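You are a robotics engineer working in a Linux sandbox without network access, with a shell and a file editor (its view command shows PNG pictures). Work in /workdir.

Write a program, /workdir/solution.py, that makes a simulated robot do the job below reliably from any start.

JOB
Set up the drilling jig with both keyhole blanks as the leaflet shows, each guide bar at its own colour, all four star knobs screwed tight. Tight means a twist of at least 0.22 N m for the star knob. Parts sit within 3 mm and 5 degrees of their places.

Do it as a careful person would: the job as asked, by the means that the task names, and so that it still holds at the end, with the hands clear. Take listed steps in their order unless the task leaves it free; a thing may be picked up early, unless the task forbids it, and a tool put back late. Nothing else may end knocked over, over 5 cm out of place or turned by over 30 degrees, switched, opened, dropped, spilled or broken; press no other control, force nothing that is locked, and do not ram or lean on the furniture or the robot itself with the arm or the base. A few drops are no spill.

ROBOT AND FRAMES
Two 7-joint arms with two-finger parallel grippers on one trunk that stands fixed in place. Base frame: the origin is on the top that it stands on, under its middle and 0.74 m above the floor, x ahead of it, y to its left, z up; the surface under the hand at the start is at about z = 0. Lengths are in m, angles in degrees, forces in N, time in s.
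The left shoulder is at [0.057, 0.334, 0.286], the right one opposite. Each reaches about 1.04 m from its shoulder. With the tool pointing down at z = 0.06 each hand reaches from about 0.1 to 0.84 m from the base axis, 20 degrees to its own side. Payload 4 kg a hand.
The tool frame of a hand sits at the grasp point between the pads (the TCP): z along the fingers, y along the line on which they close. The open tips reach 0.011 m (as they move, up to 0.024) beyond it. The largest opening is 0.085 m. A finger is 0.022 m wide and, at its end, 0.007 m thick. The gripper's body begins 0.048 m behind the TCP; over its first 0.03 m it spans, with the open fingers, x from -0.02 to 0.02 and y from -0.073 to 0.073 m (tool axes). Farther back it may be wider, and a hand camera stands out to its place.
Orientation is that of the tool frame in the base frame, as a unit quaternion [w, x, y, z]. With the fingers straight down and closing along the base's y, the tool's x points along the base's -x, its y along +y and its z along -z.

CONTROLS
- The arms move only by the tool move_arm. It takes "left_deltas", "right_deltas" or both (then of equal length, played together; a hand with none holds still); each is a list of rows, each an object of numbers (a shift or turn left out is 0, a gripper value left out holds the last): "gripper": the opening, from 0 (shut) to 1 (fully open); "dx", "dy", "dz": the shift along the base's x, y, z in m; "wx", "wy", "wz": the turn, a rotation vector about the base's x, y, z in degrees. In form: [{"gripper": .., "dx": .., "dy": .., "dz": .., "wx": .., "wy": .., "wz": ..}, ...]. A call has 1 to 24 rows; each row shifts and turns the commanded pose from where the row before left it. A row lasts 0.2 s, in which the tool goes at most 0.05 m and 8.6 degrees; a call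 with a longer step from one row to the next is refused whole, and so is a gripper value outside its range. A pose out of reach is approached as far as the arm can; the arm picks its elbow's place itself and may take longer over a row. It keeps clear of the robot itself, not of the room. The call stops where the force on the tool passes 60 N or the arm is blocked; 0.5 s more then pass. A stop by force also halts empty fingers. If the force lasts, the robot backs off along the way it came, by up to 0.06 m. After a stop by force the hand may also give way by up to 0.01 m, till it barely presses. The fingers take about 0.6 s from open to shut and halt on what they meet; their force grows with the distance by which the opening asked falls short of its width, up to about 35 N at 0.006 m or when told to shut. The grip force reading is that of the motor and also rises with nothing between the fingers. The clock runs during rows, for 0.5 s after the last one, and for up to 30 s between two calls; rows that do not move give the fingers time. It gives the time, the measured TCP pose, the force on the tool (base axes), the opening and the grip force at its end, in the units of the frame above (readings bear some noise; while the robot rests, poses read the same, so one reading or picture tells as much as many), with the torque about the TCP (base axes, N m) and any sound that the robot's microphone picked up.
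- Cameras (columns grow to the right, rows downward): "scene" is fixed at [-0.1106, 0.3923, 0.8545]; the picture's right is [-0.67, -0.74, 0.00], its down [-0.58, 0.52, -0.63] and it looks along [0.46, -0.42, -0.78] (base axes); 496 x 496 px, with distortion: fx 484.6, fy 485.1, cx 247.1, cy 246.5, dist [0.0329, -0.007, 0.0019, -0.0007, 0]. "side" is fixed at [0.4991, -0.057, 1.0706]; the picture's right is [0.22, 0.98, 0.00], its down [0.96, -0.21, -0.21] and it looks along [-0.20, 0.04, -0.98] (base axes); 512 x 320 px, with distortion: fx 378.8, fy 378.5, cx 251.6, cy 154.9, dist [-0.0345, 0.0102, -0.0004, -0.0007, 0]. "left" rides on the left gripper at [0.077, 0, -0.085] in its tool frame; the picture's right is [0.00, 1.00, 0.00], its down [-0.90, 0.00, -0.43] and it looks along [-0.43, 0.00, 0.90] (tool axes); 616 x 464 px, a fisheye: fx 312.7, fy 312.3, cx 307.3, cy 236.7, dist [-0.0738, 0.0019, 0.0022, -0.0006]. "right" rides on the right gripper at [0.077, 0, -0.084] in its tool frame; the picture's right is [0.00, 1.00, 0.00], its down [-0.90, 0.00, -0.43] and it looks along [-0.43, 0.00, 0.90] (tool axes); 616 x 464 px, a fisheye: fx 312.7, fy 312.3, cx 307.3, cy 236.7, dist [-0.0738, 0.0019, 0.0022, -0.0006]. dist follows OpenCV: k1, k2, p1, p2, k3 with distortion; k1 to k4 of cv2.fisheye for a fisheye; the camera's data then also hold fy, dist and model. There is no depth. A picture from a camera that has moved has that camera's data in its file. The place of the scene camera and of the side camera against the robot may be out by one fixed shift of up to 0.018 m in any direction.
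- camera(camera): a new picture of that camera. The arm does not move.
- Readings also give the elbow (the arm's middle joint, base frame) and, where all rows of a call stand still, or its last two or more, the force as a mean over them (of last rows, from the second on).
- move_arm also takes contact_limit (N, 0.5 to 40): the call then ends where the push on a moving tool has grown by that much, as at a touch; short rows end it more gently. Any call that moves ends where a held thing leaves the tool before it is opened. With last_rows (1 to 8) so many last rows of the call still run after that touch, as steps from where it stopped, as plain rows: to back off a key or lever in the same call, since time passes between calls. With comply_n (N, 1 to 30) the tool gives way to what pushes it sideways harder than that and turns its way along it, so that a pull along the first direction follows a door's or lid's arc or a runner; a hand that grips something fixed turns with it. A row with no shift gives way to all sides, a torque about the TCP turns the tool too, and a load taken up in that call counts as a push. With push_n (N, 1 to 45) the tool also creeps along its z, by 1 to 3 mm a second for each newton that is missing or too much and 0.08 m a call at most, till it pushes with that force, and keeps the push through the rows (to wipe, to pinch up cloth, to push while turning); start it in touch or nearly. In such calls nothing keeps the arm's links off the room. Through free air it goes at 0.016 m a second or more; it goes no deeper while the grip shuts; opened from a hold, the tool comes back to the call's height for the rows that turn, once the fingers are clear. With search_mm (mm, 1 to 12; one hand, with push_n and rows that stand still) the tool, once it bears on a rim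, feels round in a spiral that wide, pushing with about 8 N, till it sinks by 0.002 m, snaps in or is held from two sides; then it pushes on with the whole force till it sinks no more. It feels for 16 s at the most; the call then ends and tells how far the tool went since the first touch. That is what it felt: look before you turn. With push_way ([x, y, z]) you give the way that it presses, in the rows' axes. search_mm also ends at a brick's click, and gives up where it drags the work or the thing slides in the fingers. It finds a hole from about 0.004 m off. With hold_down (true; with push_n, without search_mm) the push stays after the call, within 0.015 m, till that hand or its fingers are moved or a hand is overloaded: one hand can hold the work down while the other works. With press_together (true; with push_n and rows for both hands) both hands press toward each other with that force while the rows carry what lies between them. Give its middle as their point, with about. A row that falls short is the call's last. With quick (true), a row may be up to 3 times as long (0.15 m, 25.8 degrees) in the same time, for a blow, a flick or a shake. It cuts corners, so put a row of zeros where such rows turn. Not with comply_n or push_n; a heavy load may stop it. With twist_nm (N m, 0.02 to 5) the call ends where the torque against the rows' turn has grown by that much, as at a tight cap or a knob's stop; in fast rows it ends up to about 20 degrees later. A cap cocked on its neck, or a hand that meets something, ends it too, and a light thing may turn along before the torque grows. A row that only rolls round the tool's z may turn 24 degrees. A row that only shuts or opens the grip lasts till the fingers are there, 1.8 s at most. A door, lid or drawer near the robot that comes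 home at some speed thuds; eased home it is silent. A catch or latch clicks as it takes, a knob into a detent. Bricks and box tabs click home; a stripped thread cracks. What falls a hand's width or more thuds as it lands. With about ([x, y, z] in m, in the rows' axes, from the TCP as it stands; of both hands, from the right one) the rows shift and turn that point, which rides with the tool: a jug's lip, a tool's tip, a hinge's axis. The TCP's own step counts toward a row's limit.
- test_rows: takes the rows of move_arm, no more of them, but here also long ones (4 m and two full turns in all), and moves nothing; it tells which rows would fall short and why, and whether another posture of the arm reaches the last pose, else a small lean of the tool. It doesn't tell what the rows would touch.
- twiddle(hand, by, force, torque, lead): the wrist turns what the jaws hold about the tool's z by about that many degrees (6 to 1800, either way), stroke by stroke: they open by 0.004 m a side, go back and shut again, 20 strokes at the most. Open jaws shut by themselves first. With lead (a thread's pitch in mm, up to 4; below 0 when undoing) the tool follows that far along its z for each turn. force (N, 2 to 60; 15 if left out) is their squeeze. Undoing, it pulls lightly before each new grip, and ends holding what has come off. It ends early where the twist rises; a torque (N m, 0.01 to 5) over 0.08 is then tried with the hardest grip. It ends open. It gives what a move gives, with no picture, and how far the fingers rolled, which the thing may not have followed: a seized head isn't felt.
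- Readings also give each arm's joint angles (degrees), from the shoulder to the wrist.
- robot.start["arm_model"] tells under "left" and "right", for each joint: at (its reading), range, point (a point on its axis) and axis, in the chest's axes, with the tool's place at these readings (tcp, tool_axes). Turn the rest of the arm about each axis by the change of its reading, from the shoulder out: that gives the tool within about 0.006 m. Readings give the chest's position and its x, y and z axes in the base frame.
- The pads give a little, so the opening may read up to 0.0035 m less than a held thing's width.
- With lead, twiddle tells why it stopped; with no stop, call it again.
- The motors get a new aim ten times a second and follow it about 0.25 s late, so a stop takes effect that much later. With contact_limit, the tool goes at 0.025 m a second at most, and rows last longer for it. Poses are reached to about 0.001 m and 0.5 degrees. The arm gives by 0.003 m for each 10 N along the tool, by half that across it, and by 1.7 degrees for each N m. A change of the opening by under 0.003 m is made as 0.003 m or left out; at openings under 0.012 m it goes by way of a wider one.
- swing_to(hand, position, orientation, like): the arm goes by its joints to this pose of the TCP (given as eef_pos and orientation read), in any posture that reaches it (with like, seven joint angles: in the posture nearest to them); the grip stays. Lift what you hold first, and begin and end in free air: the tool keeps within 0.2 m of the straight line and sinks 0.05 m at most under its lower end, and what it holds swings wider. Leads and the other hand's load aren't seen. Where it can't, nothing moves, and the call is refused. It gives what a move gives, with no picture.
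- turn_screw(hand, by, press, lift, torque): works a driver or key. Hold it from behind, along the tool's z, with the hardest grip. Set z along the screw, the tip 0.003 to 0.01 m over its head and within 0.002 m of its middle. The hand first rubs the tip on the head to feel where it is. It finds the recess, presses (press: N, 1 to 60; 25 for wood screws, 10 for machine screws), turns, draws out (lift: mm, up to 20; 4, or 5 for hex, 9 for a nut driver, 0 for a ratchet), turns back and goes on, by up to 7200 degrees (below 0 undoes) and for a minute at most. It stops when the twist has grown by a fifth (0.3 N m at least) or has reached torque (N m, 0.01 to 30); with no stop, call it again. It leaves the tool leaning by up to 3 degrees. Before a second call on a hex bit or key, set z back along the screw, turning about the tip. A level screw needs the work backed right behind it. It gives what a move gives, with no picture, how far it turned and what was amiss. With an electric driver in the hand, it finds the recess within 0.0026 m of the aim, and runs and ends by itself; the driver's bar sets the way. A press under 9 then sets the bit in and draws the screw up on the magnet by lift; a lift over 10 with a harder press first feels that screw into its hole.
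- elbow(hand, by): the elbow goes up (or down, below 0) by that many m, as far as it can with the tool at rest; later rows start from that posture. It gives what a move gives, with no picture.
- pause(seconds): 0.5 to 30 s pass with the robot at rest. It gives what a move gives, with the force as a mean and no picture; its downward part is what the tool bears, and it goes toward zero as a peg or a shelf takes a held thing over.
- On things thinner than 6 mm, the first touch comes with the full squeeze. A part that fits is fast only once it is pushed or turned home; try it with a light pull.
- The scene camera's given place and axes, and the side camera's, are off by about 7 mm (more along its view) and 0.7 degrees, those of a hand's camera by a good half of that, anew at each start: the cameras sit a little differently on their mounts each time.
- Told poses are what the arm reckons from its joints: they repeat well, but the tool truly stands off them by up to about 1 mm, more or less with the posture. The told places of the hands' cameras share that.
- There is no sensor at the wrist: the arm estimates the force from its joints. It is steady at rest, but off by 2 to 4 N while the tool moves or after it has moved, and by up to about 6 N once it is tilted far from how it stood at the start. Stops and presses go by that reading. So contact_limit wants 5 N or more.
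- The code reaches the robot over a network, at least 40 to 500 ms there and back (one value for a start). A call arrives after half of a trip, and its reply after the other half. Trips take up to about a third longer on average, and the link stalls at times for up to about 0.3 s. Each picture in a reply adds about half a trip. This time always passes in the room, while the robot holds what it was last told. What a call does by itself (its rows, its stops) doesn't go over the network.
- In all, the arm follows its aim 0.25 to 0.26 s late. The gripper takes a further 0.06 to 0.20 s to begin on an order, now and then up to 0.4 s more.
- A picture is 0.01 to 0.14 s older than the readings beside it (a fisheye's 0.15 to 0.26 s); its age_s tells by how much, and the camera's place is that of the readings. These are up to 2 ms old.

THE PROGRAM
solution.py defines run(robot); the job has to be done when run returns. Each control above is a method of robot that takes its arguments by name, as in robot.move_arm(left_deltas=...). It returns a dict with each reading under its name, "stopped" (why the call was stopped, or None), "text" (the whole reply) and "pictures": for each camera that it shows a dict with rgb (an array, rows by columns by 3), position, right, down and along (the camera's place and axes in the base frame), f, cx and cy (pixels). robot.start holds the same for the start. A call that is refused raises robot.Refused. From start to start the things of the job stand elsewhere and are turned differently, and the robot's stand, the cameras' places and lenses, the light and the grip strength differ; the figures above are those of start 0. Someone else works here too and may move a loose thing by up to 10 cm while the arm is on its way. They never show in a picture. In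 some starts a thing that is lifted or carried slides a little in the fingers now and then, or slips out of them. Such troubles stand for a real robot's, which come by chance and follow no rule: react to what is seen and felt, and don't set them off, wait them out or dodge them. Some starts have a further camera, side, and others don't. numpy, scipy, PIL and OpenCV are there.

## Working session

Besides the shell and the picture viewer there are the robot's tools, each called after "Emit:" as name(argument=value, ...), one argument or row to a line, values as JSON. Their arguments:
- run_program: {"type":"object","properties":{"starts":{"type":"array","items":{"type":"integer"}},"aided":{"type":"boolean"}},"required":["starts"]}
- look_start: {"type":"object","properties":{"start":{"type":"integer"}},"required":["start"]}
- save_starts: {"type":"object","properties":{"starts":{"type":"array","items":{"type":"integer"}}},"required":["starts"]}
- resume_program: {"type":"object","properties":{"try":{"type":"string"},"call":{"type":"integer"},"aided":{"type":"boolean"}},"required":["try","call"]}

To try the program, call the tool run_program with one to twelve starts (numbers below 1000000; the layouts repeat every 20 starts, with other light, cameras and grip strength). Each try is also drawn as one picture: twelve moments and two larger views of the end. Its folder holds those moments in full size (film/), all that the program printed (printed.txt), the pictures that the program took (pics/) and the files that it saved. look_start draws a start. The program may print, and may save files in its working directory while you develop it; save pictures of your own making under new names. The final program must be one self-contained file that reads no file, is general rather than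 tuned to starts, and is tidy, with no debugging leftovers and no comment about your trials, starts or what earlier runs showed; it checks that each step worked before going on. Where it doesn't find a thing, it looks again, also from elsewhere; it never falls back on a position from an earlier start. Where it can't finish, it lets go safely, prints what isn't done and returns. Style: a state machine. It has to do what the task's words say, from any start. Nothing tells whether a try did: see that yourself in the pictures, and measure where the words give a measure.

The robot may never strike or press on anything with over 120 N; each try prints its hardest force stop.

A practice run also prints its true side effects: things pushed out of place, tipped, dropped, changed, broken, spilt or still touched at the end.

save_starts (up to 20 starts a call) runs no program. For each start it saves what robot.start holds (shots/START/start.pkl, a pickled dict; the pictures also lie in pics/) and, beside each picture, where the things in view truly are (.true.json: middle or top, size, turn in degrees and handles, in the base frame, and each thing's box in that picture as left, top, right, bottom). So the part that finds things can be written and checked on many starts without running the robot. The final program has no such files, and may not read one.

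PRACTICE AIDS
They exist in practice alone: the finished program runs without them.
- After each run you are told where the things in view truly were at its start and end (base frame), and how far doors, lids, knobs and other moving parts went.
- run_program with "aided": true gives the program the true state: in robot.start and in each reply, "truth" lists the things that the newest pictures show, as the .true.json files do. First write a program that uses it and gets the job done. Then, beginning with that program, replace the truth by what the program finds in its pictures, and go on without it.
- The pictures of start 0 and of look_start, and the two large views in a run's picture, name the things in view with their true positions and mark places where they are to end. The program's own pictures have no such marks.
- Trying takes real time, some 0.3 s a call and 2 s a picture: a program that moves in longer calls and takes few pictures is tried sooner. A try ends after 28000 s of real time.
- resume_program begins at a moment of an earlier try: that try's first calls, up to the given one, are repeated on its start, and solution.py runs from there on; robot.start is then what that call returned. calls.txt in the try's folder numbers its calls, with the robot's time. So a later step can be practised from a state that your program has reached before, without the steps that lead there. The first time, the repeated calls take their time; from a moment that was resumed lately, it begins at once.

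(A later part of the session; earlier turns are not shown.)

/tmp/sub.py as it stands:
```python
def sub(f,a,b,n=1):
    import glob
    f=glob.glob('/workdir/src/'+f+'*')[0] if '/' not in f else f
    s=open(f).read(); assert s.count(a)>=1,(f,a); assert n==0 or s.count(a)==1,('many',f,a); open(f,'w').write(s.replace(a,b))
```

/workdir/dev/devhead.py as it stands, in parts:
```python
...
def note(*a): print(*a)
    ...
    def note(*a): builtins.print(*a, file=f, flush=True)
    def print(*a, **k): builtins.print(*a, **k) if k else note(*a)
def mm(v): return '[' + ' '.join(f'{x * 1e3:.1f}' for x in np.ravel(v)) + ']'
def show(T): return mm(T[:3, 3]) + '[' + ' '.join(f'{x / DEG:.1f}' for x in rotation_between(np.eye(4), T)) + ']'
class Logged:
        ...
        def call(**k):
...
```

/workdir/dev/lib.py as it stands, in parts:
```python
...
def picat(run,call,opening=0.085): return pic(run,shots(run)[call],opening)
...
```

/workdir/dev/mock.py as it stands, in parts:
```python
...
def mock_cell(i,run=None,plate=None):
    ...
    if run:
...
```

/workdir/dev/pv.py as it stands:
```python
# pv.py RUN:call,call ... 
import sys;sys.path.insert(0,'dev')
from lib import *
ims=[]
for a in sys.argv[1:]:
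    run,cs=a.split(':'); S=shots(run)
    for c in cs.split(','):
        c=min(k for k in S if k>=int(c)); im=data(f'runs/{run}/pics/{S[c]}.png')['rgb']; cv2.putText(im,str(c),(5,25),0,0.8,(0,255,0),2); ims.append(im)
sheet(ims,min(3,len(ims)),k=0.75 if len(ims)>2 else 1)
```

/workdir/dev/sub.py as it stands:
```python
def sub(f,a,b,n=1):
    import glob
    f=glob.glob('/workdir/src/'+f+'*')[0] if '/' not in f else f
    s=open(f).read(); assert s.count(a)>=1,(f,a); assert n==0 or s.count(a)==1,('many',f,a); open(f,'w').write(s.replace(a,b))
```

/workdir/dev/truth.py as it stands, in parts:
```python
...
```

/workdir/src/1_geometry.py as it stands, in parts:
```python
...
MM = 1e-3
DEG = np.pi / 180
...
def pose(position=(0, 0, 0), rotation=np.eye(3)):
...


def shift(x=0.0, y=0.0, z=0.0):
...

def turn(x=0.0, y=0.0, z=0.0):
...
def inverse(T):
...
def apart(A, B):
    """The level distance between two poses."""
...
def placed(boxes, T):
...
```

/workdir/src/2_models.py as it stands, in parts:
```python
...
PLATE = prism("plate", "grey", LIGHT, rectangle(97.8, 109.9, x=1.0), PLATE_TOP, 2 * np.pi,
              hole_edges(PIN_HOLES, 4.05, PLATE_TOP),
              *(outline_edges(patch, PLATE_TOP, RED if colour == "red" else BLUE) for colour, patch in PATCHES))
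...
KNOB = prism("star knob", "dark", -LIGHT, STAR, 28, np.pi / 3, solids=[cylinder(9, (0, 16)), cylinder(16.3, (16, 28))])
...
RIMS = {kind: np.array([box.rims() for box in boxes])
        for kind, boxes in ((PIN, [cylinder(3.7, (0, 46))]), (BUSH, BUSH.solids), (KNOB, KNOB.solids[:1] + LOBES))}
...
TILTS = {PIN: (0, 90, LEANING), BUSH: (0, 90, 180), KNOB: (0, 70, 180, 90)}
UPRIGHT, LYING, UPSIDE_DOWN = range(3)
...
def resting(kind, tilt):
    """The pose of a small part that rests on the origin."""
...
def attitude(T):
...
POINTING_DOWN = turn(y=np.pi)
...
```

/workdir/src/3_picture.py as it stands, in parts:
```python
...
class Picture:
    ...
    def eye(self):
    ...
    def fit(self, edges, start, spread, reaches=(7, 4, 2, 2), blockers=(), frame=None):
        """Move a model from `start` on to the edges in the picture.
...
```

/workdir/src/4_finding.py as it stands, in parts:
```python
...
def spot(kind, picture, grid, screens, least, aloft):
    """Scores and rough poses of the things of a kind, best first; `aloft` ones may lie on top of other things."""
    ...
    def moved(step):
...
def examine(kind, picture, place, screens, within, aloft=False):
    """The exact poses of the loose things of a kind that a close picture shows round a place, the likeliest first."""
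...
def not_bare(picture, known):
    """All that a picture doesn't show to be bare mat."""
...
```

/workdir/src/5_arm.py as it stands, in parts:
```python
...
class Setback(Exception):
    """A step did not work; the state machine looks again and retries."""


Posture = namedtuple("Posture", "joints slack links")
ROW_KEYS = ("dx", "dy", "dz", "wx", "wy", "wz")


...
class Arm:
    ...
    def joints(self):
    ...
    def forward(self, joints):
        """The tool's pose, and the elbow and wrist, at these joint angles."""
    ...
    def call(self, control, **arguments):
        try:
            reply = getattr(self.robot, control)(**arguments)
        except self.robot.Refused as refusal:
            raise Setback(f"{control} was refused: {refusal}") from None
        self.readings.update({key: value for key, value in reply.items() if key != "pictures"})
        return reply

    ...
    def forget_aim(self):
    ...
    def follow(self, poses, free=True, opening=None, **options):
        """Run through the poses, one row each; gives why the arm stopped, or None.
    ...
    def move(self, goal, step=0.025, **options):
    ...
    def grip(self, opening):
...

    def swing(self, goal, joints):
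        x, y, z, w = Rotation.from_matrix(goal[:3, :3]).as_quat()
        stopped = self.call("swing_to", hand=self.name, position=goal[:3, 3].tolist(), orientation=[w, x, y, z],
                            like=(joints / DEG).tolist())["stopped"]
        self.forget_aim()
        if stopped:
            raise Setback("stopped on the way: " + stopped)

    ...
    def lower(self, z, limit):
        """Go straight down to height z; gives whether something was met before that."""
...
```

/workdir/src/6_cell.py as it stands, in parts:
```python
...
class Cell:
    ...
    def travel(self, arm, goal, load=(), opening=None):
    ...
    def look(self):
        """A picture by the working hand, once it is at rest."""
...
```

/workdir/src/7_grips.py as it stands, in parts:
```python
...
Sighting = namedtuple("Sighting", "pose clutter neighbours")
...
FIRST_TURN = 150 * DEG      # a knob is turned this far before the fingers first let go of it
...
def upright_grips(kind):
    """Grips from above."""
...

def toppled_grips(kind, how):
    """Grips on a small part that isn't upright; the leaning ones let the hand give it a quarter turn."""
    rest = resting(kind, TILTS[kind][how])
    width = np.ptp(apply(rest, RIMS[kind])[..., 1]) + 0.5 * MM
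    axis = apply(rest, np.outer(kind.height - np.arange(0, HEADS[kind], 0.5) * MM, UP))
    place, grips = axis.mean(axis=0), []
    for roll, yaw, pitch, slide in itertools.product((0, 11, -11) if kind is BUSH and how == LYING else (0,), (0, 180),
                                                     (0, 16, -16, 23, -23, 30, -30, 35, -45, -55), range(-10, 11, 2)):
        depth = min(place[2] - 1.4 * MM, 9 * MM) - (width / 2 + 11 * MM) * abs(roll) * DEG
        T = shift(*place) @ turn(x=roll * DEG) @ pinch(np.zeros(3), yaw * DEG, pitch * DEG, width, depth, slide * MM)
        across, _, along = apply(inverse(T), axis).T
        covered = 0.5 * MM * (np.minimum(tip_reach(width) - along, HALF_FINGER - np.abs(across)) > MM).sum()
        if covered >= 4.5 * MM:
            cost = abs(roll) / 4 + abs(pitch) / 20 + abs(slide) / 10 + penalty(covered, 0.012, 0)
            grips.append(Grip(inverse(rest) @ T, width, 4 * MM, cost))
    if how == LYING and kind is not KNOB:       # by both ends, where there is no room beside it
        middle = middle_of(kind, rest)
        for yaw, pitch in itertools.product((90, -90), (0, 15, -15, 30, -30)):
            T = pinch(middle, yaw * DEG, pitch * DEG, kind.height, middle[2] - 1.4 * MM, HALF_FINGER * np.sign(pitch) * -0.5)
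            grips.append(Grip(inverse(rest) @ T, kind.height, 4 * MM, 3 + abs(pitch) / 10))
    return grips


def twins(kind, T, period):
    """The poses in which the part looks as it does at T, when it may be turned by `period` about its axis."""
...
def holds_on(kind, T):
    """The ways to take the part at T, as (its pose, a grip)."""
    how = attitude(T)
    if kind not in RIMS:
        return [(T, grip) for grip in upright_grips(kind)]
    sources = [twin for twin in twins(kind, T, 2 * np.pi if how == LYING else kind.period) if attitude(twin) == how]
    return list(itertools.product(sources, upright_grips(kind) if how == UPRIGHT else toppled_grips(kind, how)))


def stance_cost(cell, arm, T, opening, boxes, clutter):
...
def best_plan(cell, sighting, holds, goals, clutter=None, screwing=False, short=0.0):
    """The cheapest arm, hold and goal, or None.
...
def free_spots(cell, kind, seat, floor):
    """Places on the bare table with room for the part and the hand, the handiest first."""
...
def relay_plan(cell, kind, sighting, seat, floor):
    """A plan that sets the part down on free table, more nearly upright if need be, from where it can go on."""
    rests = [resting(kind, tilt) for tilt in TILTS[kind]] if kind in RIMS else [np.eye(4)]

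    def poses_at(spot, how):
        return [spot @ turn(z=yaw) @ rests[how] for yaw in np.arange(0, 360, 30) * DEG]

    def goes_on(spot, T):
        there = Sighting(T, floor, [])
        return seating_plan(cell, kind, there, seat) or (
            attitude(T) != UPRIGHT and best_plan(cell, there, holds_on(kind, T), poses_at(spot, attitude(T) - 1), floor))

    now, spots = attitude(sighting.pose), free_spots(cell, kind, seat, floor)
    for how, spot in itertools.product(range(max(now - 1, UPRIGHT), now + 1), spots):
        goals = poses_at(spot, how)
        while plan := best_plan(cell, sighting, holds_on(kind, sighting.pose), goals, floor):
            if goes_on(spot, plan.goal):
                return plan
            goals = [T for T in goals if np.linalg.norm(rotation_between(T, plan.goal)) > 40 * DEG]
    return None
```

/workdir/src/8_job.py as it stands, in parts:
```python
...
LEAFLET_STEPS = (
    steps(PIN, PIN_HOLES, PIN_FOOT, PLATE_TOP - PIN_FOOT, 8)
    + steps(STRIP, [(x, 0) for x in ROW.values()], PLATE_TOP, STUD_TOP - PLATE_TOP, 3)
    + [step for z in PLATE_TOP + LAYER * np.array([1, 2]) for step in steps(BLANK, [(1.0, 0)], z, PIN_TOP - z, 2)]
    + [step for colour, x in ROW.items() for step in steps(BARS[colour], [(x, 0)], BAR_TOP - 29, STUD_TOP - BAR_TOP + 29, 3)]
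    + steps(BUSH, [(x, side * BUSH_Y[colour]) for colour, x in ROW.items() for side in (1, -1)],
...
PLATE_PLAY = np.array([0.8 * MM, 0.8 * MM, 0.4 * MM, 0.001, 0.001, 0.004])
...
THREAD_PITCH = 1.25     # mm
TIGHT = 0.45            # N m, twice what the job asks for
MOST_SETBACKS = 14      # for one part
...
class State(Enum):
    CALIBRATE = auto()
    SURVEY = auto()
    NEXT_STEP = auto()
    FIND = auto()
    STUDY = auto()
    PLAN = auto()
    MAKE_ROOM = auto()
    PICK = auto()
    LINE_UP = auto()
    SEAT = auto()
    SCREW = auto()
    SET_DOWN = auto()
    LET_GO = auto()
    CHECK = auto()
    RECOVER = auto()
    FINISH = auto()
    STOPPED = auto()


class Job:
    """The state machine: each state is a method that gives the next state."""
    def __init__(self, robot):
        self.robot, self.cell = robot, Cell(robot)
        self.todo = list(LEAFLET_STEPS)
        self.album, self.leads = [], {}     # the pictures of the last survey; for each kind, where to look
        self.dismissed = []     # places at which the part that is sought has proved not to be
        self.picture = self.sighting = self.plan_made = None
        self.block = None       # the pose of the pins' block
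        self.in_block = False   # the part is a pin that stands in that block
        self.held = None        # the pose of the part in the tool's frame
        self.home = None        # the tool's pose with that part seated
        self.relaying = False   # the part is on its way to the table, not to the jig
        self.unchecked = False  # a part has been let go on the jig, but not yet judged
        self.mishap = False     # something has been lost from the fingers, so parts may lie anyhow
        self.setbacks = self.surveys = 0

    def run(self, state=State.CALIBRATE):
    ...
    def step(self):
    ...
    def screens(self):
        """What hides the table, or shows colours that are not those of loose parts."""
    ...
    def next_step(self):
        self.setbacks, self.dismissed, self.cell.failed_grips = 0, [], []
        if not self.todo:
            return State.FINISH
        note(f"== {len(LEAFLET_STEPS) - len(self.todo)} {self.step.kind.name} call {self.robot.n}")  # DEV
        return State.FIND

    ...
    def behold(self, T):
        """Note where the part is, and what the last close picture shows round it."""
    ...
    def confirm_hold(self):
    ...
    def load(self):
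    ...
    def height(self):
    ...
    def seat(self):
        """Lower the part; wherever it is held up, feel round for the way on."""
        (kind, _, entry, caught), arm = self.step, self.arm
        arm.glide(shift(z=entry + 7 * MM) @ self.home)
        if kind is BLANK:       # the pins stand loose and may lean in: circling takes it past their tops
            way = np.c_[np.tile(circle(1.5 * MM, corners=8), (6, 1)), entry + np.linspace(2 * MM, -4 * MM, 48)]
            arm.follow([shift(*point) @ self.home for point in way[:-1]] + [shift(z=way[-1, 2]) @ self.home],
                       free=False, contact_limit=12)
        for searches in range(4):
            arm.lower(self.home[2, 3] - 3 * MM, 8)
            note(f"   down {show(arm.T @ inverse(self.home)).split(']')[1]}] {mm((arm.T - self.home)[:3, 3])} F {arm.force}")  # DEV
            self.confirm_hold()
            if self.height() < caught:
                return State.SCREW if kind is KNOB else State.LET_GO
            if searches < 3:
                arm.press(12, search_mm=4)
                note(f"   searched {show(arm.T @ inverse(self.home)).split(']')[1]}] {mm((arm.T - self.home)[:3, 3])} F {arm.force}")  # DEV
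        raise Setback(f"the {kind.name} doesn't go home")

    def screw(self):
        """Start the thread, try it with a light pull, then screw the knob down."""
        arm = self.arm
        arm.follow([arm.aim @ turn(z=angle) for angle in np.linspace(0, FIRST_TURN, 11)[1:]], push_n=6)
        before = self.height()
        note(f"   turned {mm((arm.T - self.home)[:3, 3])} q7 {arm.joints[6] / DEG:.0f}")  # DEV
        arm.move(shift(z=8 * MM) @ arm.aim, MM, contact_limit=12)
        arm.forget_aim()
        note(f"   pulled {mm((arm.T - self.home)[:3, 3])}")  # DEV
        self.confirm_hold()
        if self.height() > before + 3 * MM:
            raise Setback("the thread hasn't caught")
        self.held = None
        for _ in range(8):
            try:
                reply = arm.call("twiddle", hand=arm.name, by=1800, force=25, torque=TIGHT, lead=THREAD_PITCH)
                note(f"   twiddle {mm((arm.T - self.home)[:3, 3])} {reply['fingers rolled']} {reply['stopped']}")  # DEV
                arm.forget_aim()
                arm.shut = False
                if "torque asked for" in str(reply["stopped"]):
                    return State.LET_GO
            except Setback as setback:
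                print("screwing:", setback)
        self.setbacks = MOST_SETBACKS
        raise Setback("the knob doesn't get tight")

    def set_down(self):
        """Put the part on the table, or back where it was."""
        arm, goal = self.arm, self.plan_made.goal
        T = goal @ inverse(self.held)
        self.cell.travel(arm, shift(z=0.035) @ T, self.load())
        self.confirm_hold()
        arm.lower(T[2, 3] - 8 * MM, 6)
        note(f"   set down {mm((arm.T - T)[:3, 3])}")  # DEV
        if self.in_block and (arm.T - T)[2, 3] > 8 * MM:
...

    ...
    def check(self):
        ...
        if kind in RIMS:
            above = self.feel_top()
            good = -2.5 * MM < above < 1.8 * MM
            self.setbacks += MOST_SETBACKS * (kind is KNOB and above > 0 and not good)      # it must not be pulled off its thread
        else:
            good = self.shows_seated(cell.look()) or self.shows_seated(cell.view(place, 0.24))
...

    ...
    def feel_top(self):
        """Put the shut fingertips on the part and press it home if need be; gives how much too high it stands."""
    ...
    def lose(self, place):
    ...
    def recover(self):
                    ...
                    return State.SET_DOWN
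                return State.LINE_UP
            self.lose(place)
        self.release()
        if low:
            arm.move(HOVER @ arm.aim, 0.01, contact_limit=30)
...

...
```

```bash
cd /workdir && cp -r src dev/src_v24 && python3 - <<'E'
import sys; sys.path.insert(0,'dev')
from sub import sub
sub('5','''    """A step did not work; the state machine looks again and retries."""
''','''    """A step did not work; the state machine looks again and retries."""


class Refusal(Setback):
    """The robot did not accept a call, so nothing has moved."""
''')
sub('5','raise Setback(f"{control} was refused','raise Refusal(f"{control} was refused')
sub('5','''    def swing(self, goal, joints):
        x, y, z, w = Rotation.from_matrix(goal[:3, :3]).as_quat()
        stopped = self.call("swing_to", hand=self.name, position=goal[:3, 3].tolist(), orientation=[w, x, y, z],
                            like=(joints / DEG).tolist())["stopped"]
        self.forget_aim()
''','''    def swing(self, goal, joints, splits=3):
        """Go by the joints; a swing that is refused is made in two halves."""
        x, y, z, w = Rotation.from_matrix(goal[:3, :3]).as_quat()
        try:
            stopped = self.call("swing_to", hand=self.name, position=goal[:3, 3].tolist(), orientation=[w, x, y, z],
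                                like=(joints / DEG).tolist())["stopped"]
        except Refusal:
            if not splits:
                raise
            halfway = (self.joints + joints) / 2
            self.swing(self.forward(halfway)[0], halfway, splits - 1)
            self.swing(goal, joints, splits - 1)
            return
        self.forget_aim()
''')
sub('8','''    SCREW = auto()
''','''    START_THREAD = auto()
    TIGHTEN = auto()
    REGRIP = auto()
''')
sub('8','''        self.unchecked = False  # a part has been let go on the jig, but not yet judged
''','''        self.unchecked = False  # a part has been let go on the jig, but not yet judged
        self.above = 0.0        # how much too high a small part was last felt to stand
        self.tight = False      # the part is a knob that has taken the full twist
''')
sub('8','''        self.setbacks, self.dismissed, self.cell.failed_grips = 0, [], []
''','''        self.setbacks, self.dismissed, self.cell.failed_grips, self.tight = 0, [], [], False
''')
sub('8','''            if self.height() < caught:
                return State.SCREW if kind is KNOB else State.LET_GO
''','''            if kind is KNOB and self.height() < caught + 6 * MM * (searches > 0):       # it may have slid down in the fingers
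                return State.START_THREAD
            if self.height() < caught:
                return State.LET_GO
''')
old=open('src/8_job.py').read()
a=old.index('    def screw(self):'); b=old.index('    def set_down(self):')
sub('8',old[a:b],'''    def start_thread(self):
        """Turn the knob under a light push, and try it with a light pull."""
        arm = self.arm
        arm.follow([arm.aim @ turn(z=angle) for angle in np.linspace(0, FIRST_TURN, 11)[1:]], push_n=6)
        before = self.height()
        note(f"   turned {mm((arm.T - self.home)[:3, 3])} q7 {arm.joints[6] / DEG:.0f}")  # DEV
        arm.move(shift(z=8 * MM) @ arm.aim, MM, contact_limit=12)
        arm.forget_aim()
        note(f"   pulled {mm((arm.T - self.home)[:3, 3])}")  # DEV
        self.confirm_hold()
        if self.height() > before + 3 * MM:
            raise Setback("the thread hasn't caught")
        return State.TIGHTEN if self.height() < self.step.caught else State.LET_GO

    def tighten(self):
        """Screw the knob down until it takes the full twist."""
        arm, self.held, self.unchecked, self.tight = self.arm, None, True, False
        while not self.tight:
            if self.height() < -3 * MM:
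                raise Setback("the knob doesn't get tight")
            before = self.height()
            reply = arm.call("twiddle", hand=arm.name, by=1800, force=25, torque=TIGHT, lead=THREAD_PITCH)
            note(f"   twiddle {mm((arm.T - self.home)[:3, 3])} {reply['fingers rolled']} {reply['stopped']}")  # DEV
            arm.forget_aim()
            arm.shut, self.tight = False, "torque asked for" in str(reply["stopped"])
            if not self.tight and self.height() > before - 0.5 * MM:
                raise Setback("the knob doesn't go down its thread")
        return State.LET_GO

    def regrip(self):
        """Put the open fingers round a knob that stands on its stud but isn't tight."""
        _, arm, grip, *_ = self.plan_made
        self.cell.travel(arm, shift(z=0.035) @ self.home, opening=grip.width + 12 * MM)
        arm.lower(self.home[2, 3] + max(self.above - MM, 0.0), 7)
        return State.TIGHTEN

''')
sub('8','''            above = self.feel_top()
            good = -2.5 * MM < above < 1.8 * MM
            self.setbacks += MOST_SETBACKS * (kind is KNOB and above > 0 and not good)      # it must not be pulled off its thread
''','''            self.above = self.feel_top()
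            good = -2.5 * MM < self.above < (2.8 if kind is KNOB else 1.8) * MM
            if kind is KNOB and self.above > -2.5 * MM and not (good and self.tight):
                self.setbacks += 2
                return State.REGRIP if self.setbacks <= MOST_SETBACKS else State.FINISH
''')
sub('8','''                return State.LINE_UP
            self.lose(place)
''','''                return State.LINE_UP
            self.lose(place)
            self.unchecked = not self.relaying and apart(pose(place), self.plan_made.goal) < 0.01
''')
E
cat dev/devtail.py dev/devhead.py build.py; cat dev/t33.py; cat dev/mock.py
```

```text
def checkpoint(job, state):
    if state in (State.NEXT_STEP,) or SAVE_ALL:
        r = job.robot
        job.robot = job.cell.robot = None
        for a in job.cell.arms: a.robot = None
        album = job.album
        for p in album: p._classes = None
        try:
            s = job.sighting; job.sighting = None
            d = dict(n=r.n, state=state.name, todo=len(job.todo), plate=job.cell.plate, leaflets=[(b.T, b.half) for b in job.cell.leaflets],
                     arms={a.name: dict(mount=a.mount, grey=a.grey, plate=a.plate, parked=a.parked, calibrated=a.calibrated) for a in job.cell.arms},
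                     arm=job.cell.arm.name, mount={a.name: a.mount for a in job.cell.arms}, grey={a.name: a.grey for a in job.cell.arms})
            pickle.dump(d, open('cal.pkl', 'wb')); pickle.dump(d, open(f'ck{len(LEAFLET_STEPS) - len(job.todo):02d}.pkl', 'wb'))
        finally:
            job.robot = job.cell.robot = r; job.sighting = s
            for a in job.cell.arms: a.robot = r
SAVE_ALL = False

def run(robot):
    t0 = time.process_time()
    robot = Logged(robot); quiet()
    job = Job(robot)
    if RESUME:
        d = pickle.loads(RESUME); c = job.cell
        robot.n = d['n']; c.plate, c.leaflets = d['plate'], [Box(*b) for b in d['leaflets']]
        for a in c.arms:
            a.__dict__.update(d['arms'][a.name])
            if a.name == d['arm']: c.arm = a
        while len(job.todo) > d['todo']:
            s = job.todo.pop(0); c.jig = c.jig + placed(s.kind.solids, s.seat)
        job.run(State.SURVEY)
    else:
        job.run()
    import builtins; builtins.print('left', len(job.todo), 'cpu', round(time.process_time() - t0))


# DEVTOOLS
import pickle, time, os
LOG = []
def note(*a): print(*a)
def quiet():
    global note, print
    import builtins
    f = open('notes.txt', 'w')
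    def note(*a): builtins.print(*a, file=f, flush=True)
    def print(*a, **k): builtins.print(*a, **k) if k else note(*a)
def mm(v): return '[' + ' '.join(f'{x * 1e3:.1f}' for x in np.ravel(v)) + ']'
def show(T): return mm(T[:3, 3]) + '[' + ' '.join(f'{x / DEG:.1f}' for x in rotation_between(np.eye(4), T)) + ']'
class Logged:
    def __init__(s, robot):
        s.r = robot; s.start = robot.start; s.Refused = robot.Refused; s.n = 0; s.f = open('log.txt', 'w')
    def __getattr__(s, name):
        def call(**k):
            s.n += 1
            d = {a: (f"{len(v)}rows " + ' '.join(f"{q}={sum(r.get(q, 0) for r in v) * (1e3 if q[0] == 'd' else 1):.1f}" for q in ROW_KEYS) + f" g={v[0].get('gripper')}" if a.endswith('deltas') else np.round(v, 3).tolist() if isinstance(v, (list, float)) else v) for a, v in k.items()}
            try: r = getattr(s.r, name)(**k)
            except s.Refused as e:
                print(s.n, name, d, 'REFUSED', e, file=s.f, flush=True); raise
            h = k.get('hand') or k.get('camera') or ('left' if 'left_deltas' in k else 'right' if 'right_deltas' in k else getattr(s, '__dict__').get('h', 'left')); s.h = h
            if name not in ('pause', 'camera') and h + '_eef_pos' in r:
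                extra = ' | '.join(l for l in r['text'].split('\n') if not l.split(':')[0].strip() in r and l.strip())
                print(s.n, f"t={r['clock']}", name, d, '->', mm(r[h + '_eef_pos']), 'F', r[h + '_wrist_force'], 'M', r[h + '_ft_torque'], 'open', r[h + '_opening'], 'q', r[h + '_joint angles'], extra, file=s.f, flush=True)
            elif name == 'camera': print(s.n, 'camera', h, file=s.f, flush=True)
            return r
        return call
import sys,glob,re,pickle
src=''.join(open(f).read() for f in sorted(glob.glob('src/*.py')))
if sys.argv[1:]==['final']:
    out=''.join(l for l in src.splitlines(True) if not l.rstrip().endswith('# DEV'))
else:
    res=open(sys.argv[1],'rb').read() if sys.argv[1:] else None
    if res: print('resume at call',pickle.loads(res)['n'])
    out=src+open('dev/devhead.py').read()+f'RESUME = {res!r}\n'+open('dev/devtail.py').read()
compile(out,'solution.py','exec'); open('solution.py','w').write(out)
# planning for the lying bush of start 27 from its real pictures
import sys;sys.path.insert(0,'dev')
from mock import *
run='021_start27'; c=mock_cell(7,run); c.leaflets=c.found
for s in LEAFLET_STEPS[:14]: c.jig=c.jig+placed(s.kind.solids,s.seat)
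j=Job(c.robot); j.cell=c; j.todo=LEAFLET_STEPS[14:]; c.arm=c.arms[1]
j.picture=picat(run,590)
T=next(examine(BUSH,j.picture,np.array([.514,-.252,0]),j.screens(),0.15)); j.behold(T)
print([ (mm(b.T[:3,3])) for b in j.sighting.neighbours])
t=time.time(); p=best_plan(c,j.sighting,holds_on(BUSH,T),[T],j.sighting.clutter); print(time.time()-t, p and (p.cost,p.arm.name,show(p.source@p.grip.tool@POINTING_DOWN),p.grip.width))

def sh(p): return p and (round(p.cost,1),p.arm.name,show(p.source@p.grip.tool@POINTING_DOWN),p.grip.width,show(p.goal))
seat=c.plate@j.step.seat
t=time.time(); print(sh(seating_plan(c,BUSH,j.sighting,seat)),time.time()-t)
_,A=album(run)
for p in A[6:14]:
    t=time.time(); floor=not_bare(p,j.screens()); print(mm(p.eye),len(free_spots(c,BUSH,seat,floor)),sh(relay_plan(c,BUSH,j.sighting,seat,floor)),round(time.time()-t))
import sys;sys.path.insert(0,'dev')
from lib import *
class Mock:
    class Refused(Exception): pass
    def __init__(s,i):
        s.start=start(i); s.cell=None; s.calls=0; s.q={}
    def out(s,arm,T,q,g=None):
        x,y,z,w=Rotation.from_matrix(T[:3,:3]).as_quat(); n=arm.name; s.calls+=1
        r={n+'_eef_pos':T[:3,3].tolist(),n+'_orientation':[w,x,y,z],n+'_joint angles':(q/DEG).tolist(),'stopped':None}
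        if g is not None: r[n+'_opening']=g*0.085
        return r
    def arm(s,n): return [a for a in s.cell.arms if a.name==n][0]
    def swing_to(s,hand,position,orientation,like):
        a=s.arm(hand); w,*v=orientation
        return s.out(a,pose(position,Rotation.from_quat(v+[w]).as_matrix()),np.array(like)*DEG)
    def move_arm(s,**k):
        n='left' if 'left_deltas' in k else 'right'; a=s.arm(n); T=a.T; g=None
        for r in k[n+'_deltas']:
            T=pose(T[:3,3]+[r['dx'],r['dy'],r['dz']],(turn(r['wx']*DEG,r['wy']*DEG,r['wz']*DEG)@T)[:3,:3]); g=r.get('gripper',g)
        return s.out(a,T,a.joints+wrap(a.posture(T).joints-a.joints),g)
def mock_cell(i,run=None,plate=None):
    m=Mock(i); c=Cell(m); m.cell=c; c.look=lambda: None
    if run:
        d=pickle.load(open(f'runs/{run}/cal.pkl','rb')); c.plate=d['plate']; c.found=[Box(*b) for b in d['leaflets']]
    for a in c.arms: a.calibrated=True; a.plate=c.plate
    return c
```

```bash
cd /workdir && python3 - <<'E'
import sys; sys.path.insert(0,'dev')
from sub import sub
sub('8','''        cell.travel(arm, shift(z=entry + 0.015) @ arm.plate @ seat @ inverse(self.held), self.load())
        picture, T = cell.look(), arm.T @ self.held
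        self.confirm_hold()
        plate = picture.fit(PLATE.edges, arm.plate, PLATE_PLAY, (4, 3, 2), placed(cell.jig[1:], arm.plate) + placed(kind.solids, T))
''','''        self.home = arm.plate @ seat @ inverse(self.held)
        cell.travel(arm, shift(z=entry + 0.015) @ self.home, self.load())
        picture = cell.look()
        self.confirm_hold()
        in_the_way = placed(cell.jig[1:], arm.plate) + placed(self.load(), arm.T)
        plate = picture.fit(PLATE.edges, arm.plate, PLATE_PLAY, (4, 3, 2), in_the_way)
''')
E
python3 build.py; cat dev/lib.py; dev/lg 024_start63 745 790 150 | grep -E "camera"; cat > dev/t35.py <<'E'
# planning for the upside-down knob of start 63 from its real pictures
import sys;sys.path.insert(0,'dev')
from mock import *
run='024_start63'; c=mock_cell(3,run); c.leaflets=c.found
for s in LEAFLET_STEPS[:16]: c.jig=c.jig+placed(s.kind.solids,s.seat)
j=Job(c.robot); j.cell=c; j.todo=LEAFLET_STEPS[16:]; c.arm=c.arms[1]
calls=[int(l.split()[0]) for l in open(f'runs/{run}/log.txt') if ' camera ' in l and 748<int(l.split()[0])<789]
print(calls)
j.picture=picat(run,calls[1])
T=next(examine(KNOB,j.picture,np.array([.523,-.057,0]),j.screens(),0.15)); j.behold(T); print(show(T))
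print([ (mm(b.T[:3,3])) for b in j.sighting.neighbours])
def sh(p): return p and (round(p.cost,1),p.arm.name,show(p.source@p.grip.tool@POINTING_DOWN),p.grip.width,show(p.goal))
t=time.time(); p=best_plan(c,j.sighting,holds_on(KNOB,T),[T],j.sighting.clutter); print(time.time()-t, sh(p))
seat=c.plate@j.step.seat
for n in calls[-5:]:
    p=picat(run,n); t=time.time(); floor=not_bare(p,j.screens()); print(mm(p.eye),len(free_spots(c,KNOB,seat,floor)),sh(relay_plan(c,KNOB,j.sighting,seat,floor)),round(time.time()-t))
E
python3 dev/t35.py
```

```text
import sys,time,glob,json,pickle,os;sys.path.insert(0,'dev')
from cam import save,grid as tile
import truth
def start(i): return pickle.load(open(f'shots/{i}/start.pkl','rb'))
exec(''.join(open(f).read() for f in sorted(glob.glob('src/*.py'))))
exec(open('dev/devhead.py').read())
np.set_printoptions(suppress=True,precision=3,linewidth=170)
def data(f):
    p=json.load(open(f[:-4]+'.json')); p['rgb']=cv2.imread(f)[...,::-1].copy(); return p
def clsim(p):
    c=p.classes(); im=np.zeros(p.image.shape,np.float32)+60
    for k,col in dict(paper=(255,255,255),wood=(160,110,60),red=(255,0,0),blue=(0,60,255),gold=(255,255,0)).items():
        im=im*(1-c[k][...,None])+c[k][...,None]*np.array(col)
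    return im.astype(np.uint8)
def album(run):
    cal=pickle.load(open(f'runs/{run}/cal.pkl','rb')); out=[]
    for f in sorted(glob.glob(f'runs/{run}/pics/*_*t.png')):
        if '/000_' in f: continue
        n='left' if 'left' in f else 'right'; d=data(f); p=Picture(d,cal['mount'][n],cal['grey'][n])
        tool=p.told@inverse(pose(CAMERA_AT,np.array([[0,1,0],[-.9026,0,-.4305],[-.4305,0,.9026]]).T))
        p.hand=placed(finger_boxes(0.085)+[PALM],tool); p.file=f; out.append(p)
    return cal['plate'],out
CAM_IN_TOOL=pose(CAMERA_AT,np.array([[0,1,0],[-.9026,0,-.4305],[-.4305,0,.9026]]).T)
def tool_of(p): return p.told@inverse(CAM_IN_TOOL)
def pic(run,name,opening=0.085):
    cal=pickle.load(open(f'runs/{run}/cal.pkl','rb')); f=glob.glob(f'runs/{run}/pics/{name}*.png')[0]
    n='left' if 'left' in f else 'right'; p=Picture(data(f),cal['mount'][n],cal['grey'][n]); p.file=f
    p.hand=placed(finger_boxes(opening)+[PALM],tool_of(p)); p.plate=cal['arms'][n]['plate']; return p
def crop(p,P,half,k,*pts,gain=1.0):
    c=p.project(np.asarray(P,float)); o=np.round(c-half)
    u=(np.arange(2*half*k)+0.5)/k-0.5; px=o+np.stack(np.meshgrid(u,u),-1)
    im=cv2.remap(data(p.file)['rgb'],px[...,0].astype(np.float32),px[...,1].astype(np.float32),cv2.INTER_CUBIC)
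    im=np.clip(im*gain,0,255).astype(np.uint8)
    for q,col in zip(pts,[(0,255,0),(255,255,0),(0,255,255),(255,0,255)]*3):
        for a in ((p.project(q)-o+0.5)*k-0.5): cv2.circle(im,tuple(np.round(a).astype(int)),1,col,-1)
    return im
def ring(T,r,x,y,z): return apply(T,np.c_[circle(r,x,y),np.full(24,z)]*MM)
def shots(run):
    calls=[int(l.split()[0]) for l in open(f'runs/{run}/log.txt') if l.split()[1]=='camera']
    fs=sorted((f for f in glob.glob(f'runs/{run}/pics/*.png') if '/000_' not in f),key=lambda f:int(os.path.basename(f).split('_')[0]))
    assert len(calls)==len(fs),(len(calls),len(fs))
    return dict(zip(calls,[os.path.basename(f)[:-4] for f in fs]))
def picat(run,call,opening=0.085): return pic(run,shots(run)[call],opening)
def sheet(ims,cols,f='/tmp/a.png',k=1):
    ims=list(ims)+[np.zeros_like(ims[0])]*(-len(ims)%cols)
    im=np.vstack([np.hstack(ims[i:i+cols]) for i in range(0,len(ims),cols)])
    cv2.imwrite(f,cv2.resize(im,None,fx=k,fy=k,interpolation=cv2.INTER_AREA)[...,::-1])
753 camera right
756 camera right
761 camera right
766 camera right
769 camera right
773 camera right
778 camera right
783 camera right
788 camera right
Still running in the background as job /tmp/bash_jobs.1000/8466fb61678d (pid 24086).
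```

```bash
sleep 60; cat /tmp/bash_jobs.1000/8466fb61678d/stdout | tail -12; cd /workdir; python3 dev/pv.py 024_start63:756,769,773,778
```

```text
    ims=list(ims)+[np.zeros_like(ims[0])]*(-len(ims)%cols)
    im=np.vstack([np.hstack(ims[i:i+cols]) for i in range(0,len(ims),cols)])
    cv2.imwrite(f,cv2.resize(im,None,fx=k,fy=k,interpolation=cv2.INTER_AREA)[...,::-1])
753 camera right
756 camera right
761 camera right
766 camera right
769 camera right
773 camera right
778 camera right
783 camera right
788 camera right
```

View /tmp/a.png

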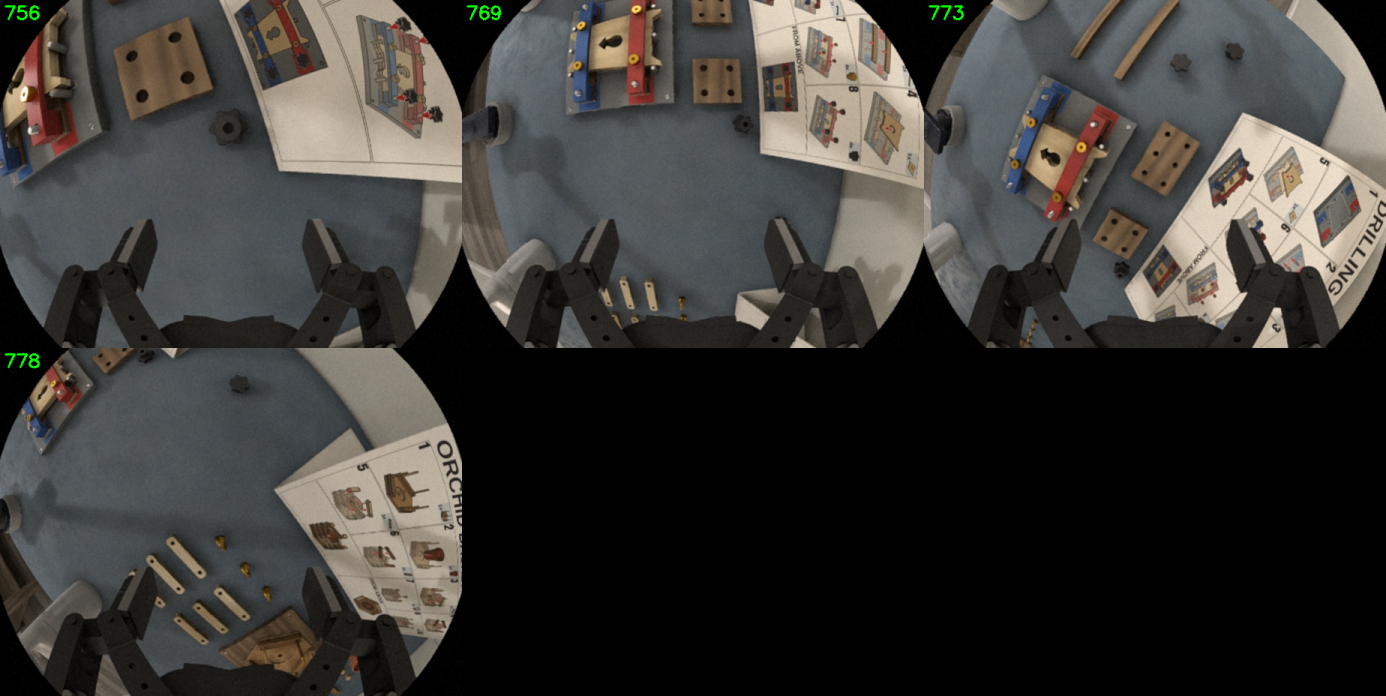

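```bash
kill -- -$(cat /tmp/bash_jobs.1000/8466fb61678d/pid); cd /workdir; python3 - <<'E'
s=open('dev/t35.py').read()
s=s[:s.index('for n in calls[-5:]')]+'''
p=picat(run,calls[-5]); floor=not_bare(p,j.screens()); spots=free_spots(c,KNOB,seat,floor); print([mm(s[:2,3]) for s in spots])
rests=[resting(KNOB,t) for t in TILTS[KNOB]]
def poses_at(spot,how): return [spot@turn(z=y)@rests[how] for y in np.arange(0,360,30)*DEG]
H=holds_on(KNOB,T); print(len(H), len(toppled_grips(KNOB,UPSIDE_DOWN)), len(toppled_grips(KNOB,LYING)))
for how in (1,2):
    t=time.time(); p=best_plan(c,j.sighting,H,poses_at(spots[0],how),floor); print(how,time.time()-t,sh(p))
for how in (1,2):
    U=poses_at(spots[0],how)[0]; H=holds_on(KNOB,U)
    t=time.time(); p=best_plan(c,Sighting(U,floor,[]),H,poses_at(spots[0],how-1),floor); print('on',how,len(H),time.time()-t,sh(p))
'''
open('dev/t35.py','w').write(s)
E
timeout 550 python3 -u dev/t35.py
```

```text
[753, 756, 761, 766, 769, 773, 778, 783, 788]
   star knob [522.7 -57.0 28.0][19.4 178.9 0.0] 0.91 1
[522.7 -57.0 28.0][19.4 178.9 0.0]
[]
3.676379680633545 (np.float64(5.7), 'right', '[515.3 -50.3 24.4][0.0 -0.0 -42.4]', np.float64(0.033100000000000004), '[522.7 -57.0 28.0][19.4 178.9 0.0]')
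['[366.9 -127.1]', '[416.9 -127.1]', '[391.9 -177.1]', '[466.9 -177.1]', '[316.9 -102.1]']
828 138 203
1 3.563091278076172 None
2 0.6899967193603516 (np.float64(1.8), 'right', '[516.8 -51.6 24.4][0.0 -0.0 -42.4]', np.float64(0.033100000000000004), '[366.9 -127.1 28.0][90.0 155.9 -0.0]')
on 1 203 0.9419984817504883 (np.float64(2.8), 'left', '[377.5 -127.1 32.2][25.1 0.0 178.2]', np.float64(0.033100000000000004), '[366.9 -127.1 0.0][0.0 0.0 -0.0]')
on 2 828 4.422185897827148 None
```

```bash
cd /workdir; python3 - <<'E'
import sys; sys.path.insert(0,'dev')
from sub import sub
sub('7','''def toppled_grips(kind, how):
    """Grips on a small part that isn't upright; the leaning ones let the hand give it a quarter turn."""
    rest = resting(kind, TILTS[kind][how])
''','''def toppled_grips(kind, T):
    """Grips on a small part that is tilted as at T; the leaning ones let the hand give it a quarter turn."""
    how, rest = attitude(T), resting(kind, min(TILTS[kind], key=lambda tilt: abs(np.cos(tilt * DEG) - T[2, 2])))
''')
sub('7','''    how = attitude(T)
    if kind not in RIMS:
        return [(T, grip) for grip in upright_grips(kind)]
    sources = [twin for twin in twins(kind, T, 2 * np.pi if how == LYING else kind.period) if attitude(twin) == how]
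    return list(itertools.product(sources, upright_grips(kind) if how == UPRIGHT else toppled_grips(kind, how)))
''','''    how = attitude(T)
    if kind not in RIMS:
        return [(T, grip) for grip in upright_grips(kind)]
    sources = [twin for twin in twins(kind, T, 2 * np.pi if how == LYING else kind.period)
               if attitude(twin) == how and abs((twin - T)[2, 2]) < 0.5]
    return list(itertools.product(sources, upright_grips(kind) if how == UPRIGHT else toppled_grips(kind, T)))
''')
sub('7','''    rests = [resting(kind, tilt) for tilt in TILTS[kind]] if kind in RIMS else [np.eye(4)]

    def poses_at(spot, how):
        return [spot @ turn(z=yaw) @ rests[how] for yaw in np.arange(0, 360, 30) * DEG]
''','''    def poses_at(spot, how):
        rest = resting(kind, 90 * how) if kind in RIMS else np.eye(4)
        return [spot @ turn(z=yaw) @ rest for yaw in np.arange(0, 360, 30) * DEG]
''')
s=open('dev/t35.py').read()
s=s.replace("rests=[resting(KNOB,t) for t in TILTS[KNOB]]","rests=[resting(KNOB,t) for t in (0,90,180)]").replace("; print(len(H), len(toppled_grips(KNOB,UPSIDE_DOWN)), len(toppled_grips(KNOB,LYING)))","")
s+='''t=time.time(); print(sh(relay_plan(c,KNOB,j.sighting,seat,floor)),time.time()-t)
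'''
open('dev/t35.py','w').write(s)
E
timeout 550 python3 -u dev/t35.py
```

```text
[753, 756, 761, 766, 769, 773, 778, 783, 788]
   star knob [522.7 -57.0 28.0][19.4 178.9 0.0] 0.91 1
[522.7 -57.0 28.0][19.4 178.9 0.0]
[]
3.754605293273926 (np.float64(5.7), 'right', '[515.3 -50.3 24.4][0.0 -0.0 -42.4]', np.float64(0.033100000000000004), '[522.7 -57.0 28.0][19.4 178.9 0.0]')
['[366.9 -127.1]', '[416.9 -127.1]', '[391.9 -177.1]', '[466.9 -177.1]', '[316.9 -102.1]']
1 2.801401138305664 (np.float64(4.7), 'right', '[517.1 -51.8 26.8][-11.1 -28.6 -41.4]', np.float64(0.033100000000000004), '[379.0 -134.1 14.7][110.2 -63.6 -127.3]')
2 0.677304744720459 (np.float64(1.8), 'right', '[516.8 -51.6 24.4][0.0 -0.0 -42.4]', np.float64(0.033100000000000004), '[366.9 -127.1 28.0][90.0 155.9 -0.0]')
on 1 202 0.9121427536010742 (np.float64(3.8), 'right', '[380.8 -127.1 31.1][46.6 -0.0 173.9]', np.float64(0.033100000000000004), '[366.9 -127.1 0.0][0.0 0.0 180.0]')
on 2 828 3.769735336303711 (np.float64(5.0), 'right', '[370.7 -120.5 26.8][-31.3 -18.1 -116.8]', np.float64(0.033100000000000004), '[379.0 -134.1 14.7][110.2 -63.6 -127.3]')
(np.float64(4.7), 'right', '[517.1 -51.8 26.8][-11.1 -28.6 -41.4]', np.float64(0.033100000000000004), '[379.0 -134.1 14.7][110.2 -63.6 -127.3]') 3.9820122718811035
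```

```bash
cd /workdir; python3 - <<'E'
import sys; sys.path.insert(0,'dev')
from sub import sub
sub('7','''    sources = [twin for twin in twins(kind, T, 2 * np.pi if how == LYING else kind.period)
               if attitude(twin) == how and abs((twin - T)[2, 2]) < 0.5]
''','''    sources = [twin for twin in twins(kind, T, 2 * np.pi if how == LYING else kind.period) if abs((twin - T)[2, 2]) < 0.5]
''')
s=open('build.py').read()
s=s.replace("    if res: print(","    if sys.argv[2:]:\n        d=pickle.loads(res); d['n']=int(sys.argv[2]); d['arm']=sys.argv[3]\n        for a in d['arms'].values(): a['parked']=False\n        res=pickle.dumps(d)\n    if res: print(")
open('build.py','w').write(s)
E
sed -n '/== 18/,$p' runs/024_start66/notes.txt | cut -c1-190 | grep -v "^   star knob.* 0\.[0-4]. 1" | head -90
```

```text
== 18 star knob call 651
looking from elsewhere: no clear path
   star knob [134.4 -279.0 0.0][0.0 0.0 28.8] 0.83 1
   studied 3 [134.4 -279.3 15.0] tilt 0 level 1.0 0.88
MAKE_ROOM: no hand can take the star knob from where it is
   recover call 668 at [101.9 -153.2 101.2][-7.9 10.6 75.6] open 85.2
   star knob [214.3 -123.2 0.0][0.0 0.0 39.0] 0.77 1
   studied 3 [214.3 -122.9 14.6] tilt 0 level 0.6 0.83
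   plan right cost 5.8 grip [-0.0 0.0 41.8][0.0 -0.0 0.0]
   again [-1.7 -2.1 0.0][0.0 0.0 1.2] 0.94 1
   gripped 30.0 off [0.2 0.1 0.3][-0.3 -0.2 -0.1]
   at seat [0.1 -0.0 0.0] 0.99 98 open 30.0 call 701
   down [0.2 0.1 -0.1] [0.5 0.0 11.6] F [-1.5  0.9  1. ]
   searched [0.1 -1.0 0.5] [-0.1 -0.1 10.7] F [11.2 -3.7  9.2]
   down [0.1 -1.1 0.6] [-0.1 -0.1 10.7] F [0.9 0.8 1.9]
   searched [-0.6 -2.4 -0.5] [-0.8 0.1 9.4] F [11.2 -7.  10.8]
   down [-0.6 -2.5 -0.5] [-0.8 0.1 9.4] F [1.1 0.7 2.1]
   searched [-1.2 -3.5 -1.2] [-1.1 0.4 8.4] F [12.8 -7.2 11.7]
   down [-1.2 -3.5 -1.2] [-1.1 0.4 8.4] F [ 2.1 -0.6  2.3]
   turned [-0.7 0.2 7.4] q7 -60
   pulled [-0.7 0.2 7.4]
   twiddle [-0.8 1.1 5.4] 830.0 None
   twiddle [-0.4 0.4 3.6] 720.0 None
   twiddle [-1.1 0.2 2.5] 475.0 the twist at the wrist rose to the torque asked for
   felt 0.6 True
== 19 star knob call 718
looking from elsewhere: swing_to was refused: it found no way there; nothing moved
   star knob [134.7 -279.3 0.0][0.0 0.0 28.4] 0.84 1
   studied 3 [134.4 -279.3 14.8] tilt 0 level 0.8 0.86
MAKE_ROOM: no hand can take the star knob from where it is
   recover call 752 at [93.7 -151.5 101.4][-8.4 10.1 84.4] open 85.2
looking from elsewhere: swing_to was refused: it found no way there; nothing moved
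   star knob [134.7 -279.0 0.0][0.0 0.0 27.5] 0.83 1
   studied 3 [134.4 -279.2 15.1] tilt 0 level 1.1 0.87
MAKE_ROOM: no hand can take the star knob from where it is
   recover call 771 at [90.4 -150.6 100.7][-9.0 9.9 87.0] open 85.2
looking from elsewhere: swing_to was refused: it found no way there; nothing moved
   star knob [134.7 -278.7 0.0][0.0 0.0 27.1] 0.85 1
   studied 3 [134.4 -279.3 14.7] tilt 0 level 0.7 0.87
MAKE_ROOM: no hand can take the star knob from where it is
   recover call 795 at [102.2 -152.0 100.6][-7.5 10.5 75.5] open 85.2
looking from elsewhere: swing_to was refused: it found no way there; nothing moved
   star knob [134.7 -279.4 47.0][49.1 173.2 0.0] 0.83 1
   studied 3 [134.4 -279.1 15.0] tilt 0 level 1.0 0.88
MAKE_ROOM: no hand can take the star knob from where it is
   recover call 818 at [95.3 -152.7 101.3][-8.3 9.9 82.3] open 85.2
looking from elsewhere: swing_to was refused: it found no way there; nothing moved
   star knob [134.7 -279.1 0.0][0.0 0.0 28.4] 0.84 1
   studied 3 [134.5 -279.1 15.0] tilt 0 level 1.0 0.89
MAKE_ROOM: no hand can take the star knob from where it is
   recover call 841 at [98.9 -151.4 100.5][-8.1 10.1 78.8] open 85.2
   star knob [134.7 -278.8 0.0][0.0 0.0 28.4] 0.84 1
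   studied 3 [134.7 -279.4 14.8] tilt 0 level 0.8 0.85
MAKE_ROOM: no hand can take the star knob from where it is
   recover call 859 at [94.8 -150.9 101.0][-8.7 10.2 83.0] open 85.2
looking from elsewhere: swing_to was refused: it found no way there; nothing moved
   star knob [135.0 -279.1 47.0][49.1 173.2 0.0] 0.84 1
   studied 3 [134.4 -279.4 14.6] tilt 0 level 0.6 0.83
MAKE_ROOM: no hand can take the star knob from where it is
   recover call 879 at [91.9 -150.4 100.9][-8.8 9.7 85.3] open 85.2
looking from elsewhere: swing_to was refused: it found no way there; nothing moved
   star knob [134.9 -279.1 0.0][0.0 0.0 28.8] 0.83 1
   studied 3 [134.6 -279.1 15.5] tilt 0 level 1.5 0.88
MAKE_ROOM: no hand can take the star knob from where it is
   recover call 902 at [94.3 -150.9 101.4][-8.7 9.7 83.7] open 85.2
looking from elsewhere: the hand fell short
looking from elsewhere: no clear path
   star knob [134.7 -276.8 0.0][0.0 0.0 30.0] 0.94 1
   studied 3 [134.7 -276.8 14.0] tilt 0 level 0.0 0.67
   plan left cost 7.5 grip [-5.8 0.0 44.2][0.0 -30.0 0.0] relay to [-207.0 -49.3 0.0][0.0 0.0 -0.0]
   again [3.3 1.8 0.0][0.0 0.0 -2.9] 1.00 1
   gripped 30.4 off [0.7 -0.8 -0.1][-0.0 0.2 0.3]
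   set down [0.4 -0.6 -0.7]
   star knob [-209.4 -51.0 0.0][0.0 0.0 60.7] 0.96 1
   studied 3 [-209.4 -50.7 14.0] tilt 0 level 0.0 0.79
   plan right cost 2.4 grip [-0.0 0.0 41.8][0.0 -0.0 0.0]
   again [-1.8 0.7 0.0][0.0 0.0 1.2] 0.97 1
   gripped 30.0 off [-0.2 -0.4 -0.3][-0.0 0.5 0.1]
   at seat [0.4 -0.3 -0.1] 0.99 83 open 30.0 call 1017
   down [-0.0 -0.0 0.1] [0.5 -0.0 7.2] F [-1.1  0.4  2.6]
   turned [-0.5 0.2 6.7] q7 -57
   pulled [-0.5 0.2 6.7]
   twiddle [-0.1 0.3 4.0] 790.0 None
   twiddle [0.1 -0.0 1.8] 760.0 None
   twiddle [0.7 -0.0 0.8] 475.0 the twist at the wrist rose to the torque asked for
   felt 0.7 True
```

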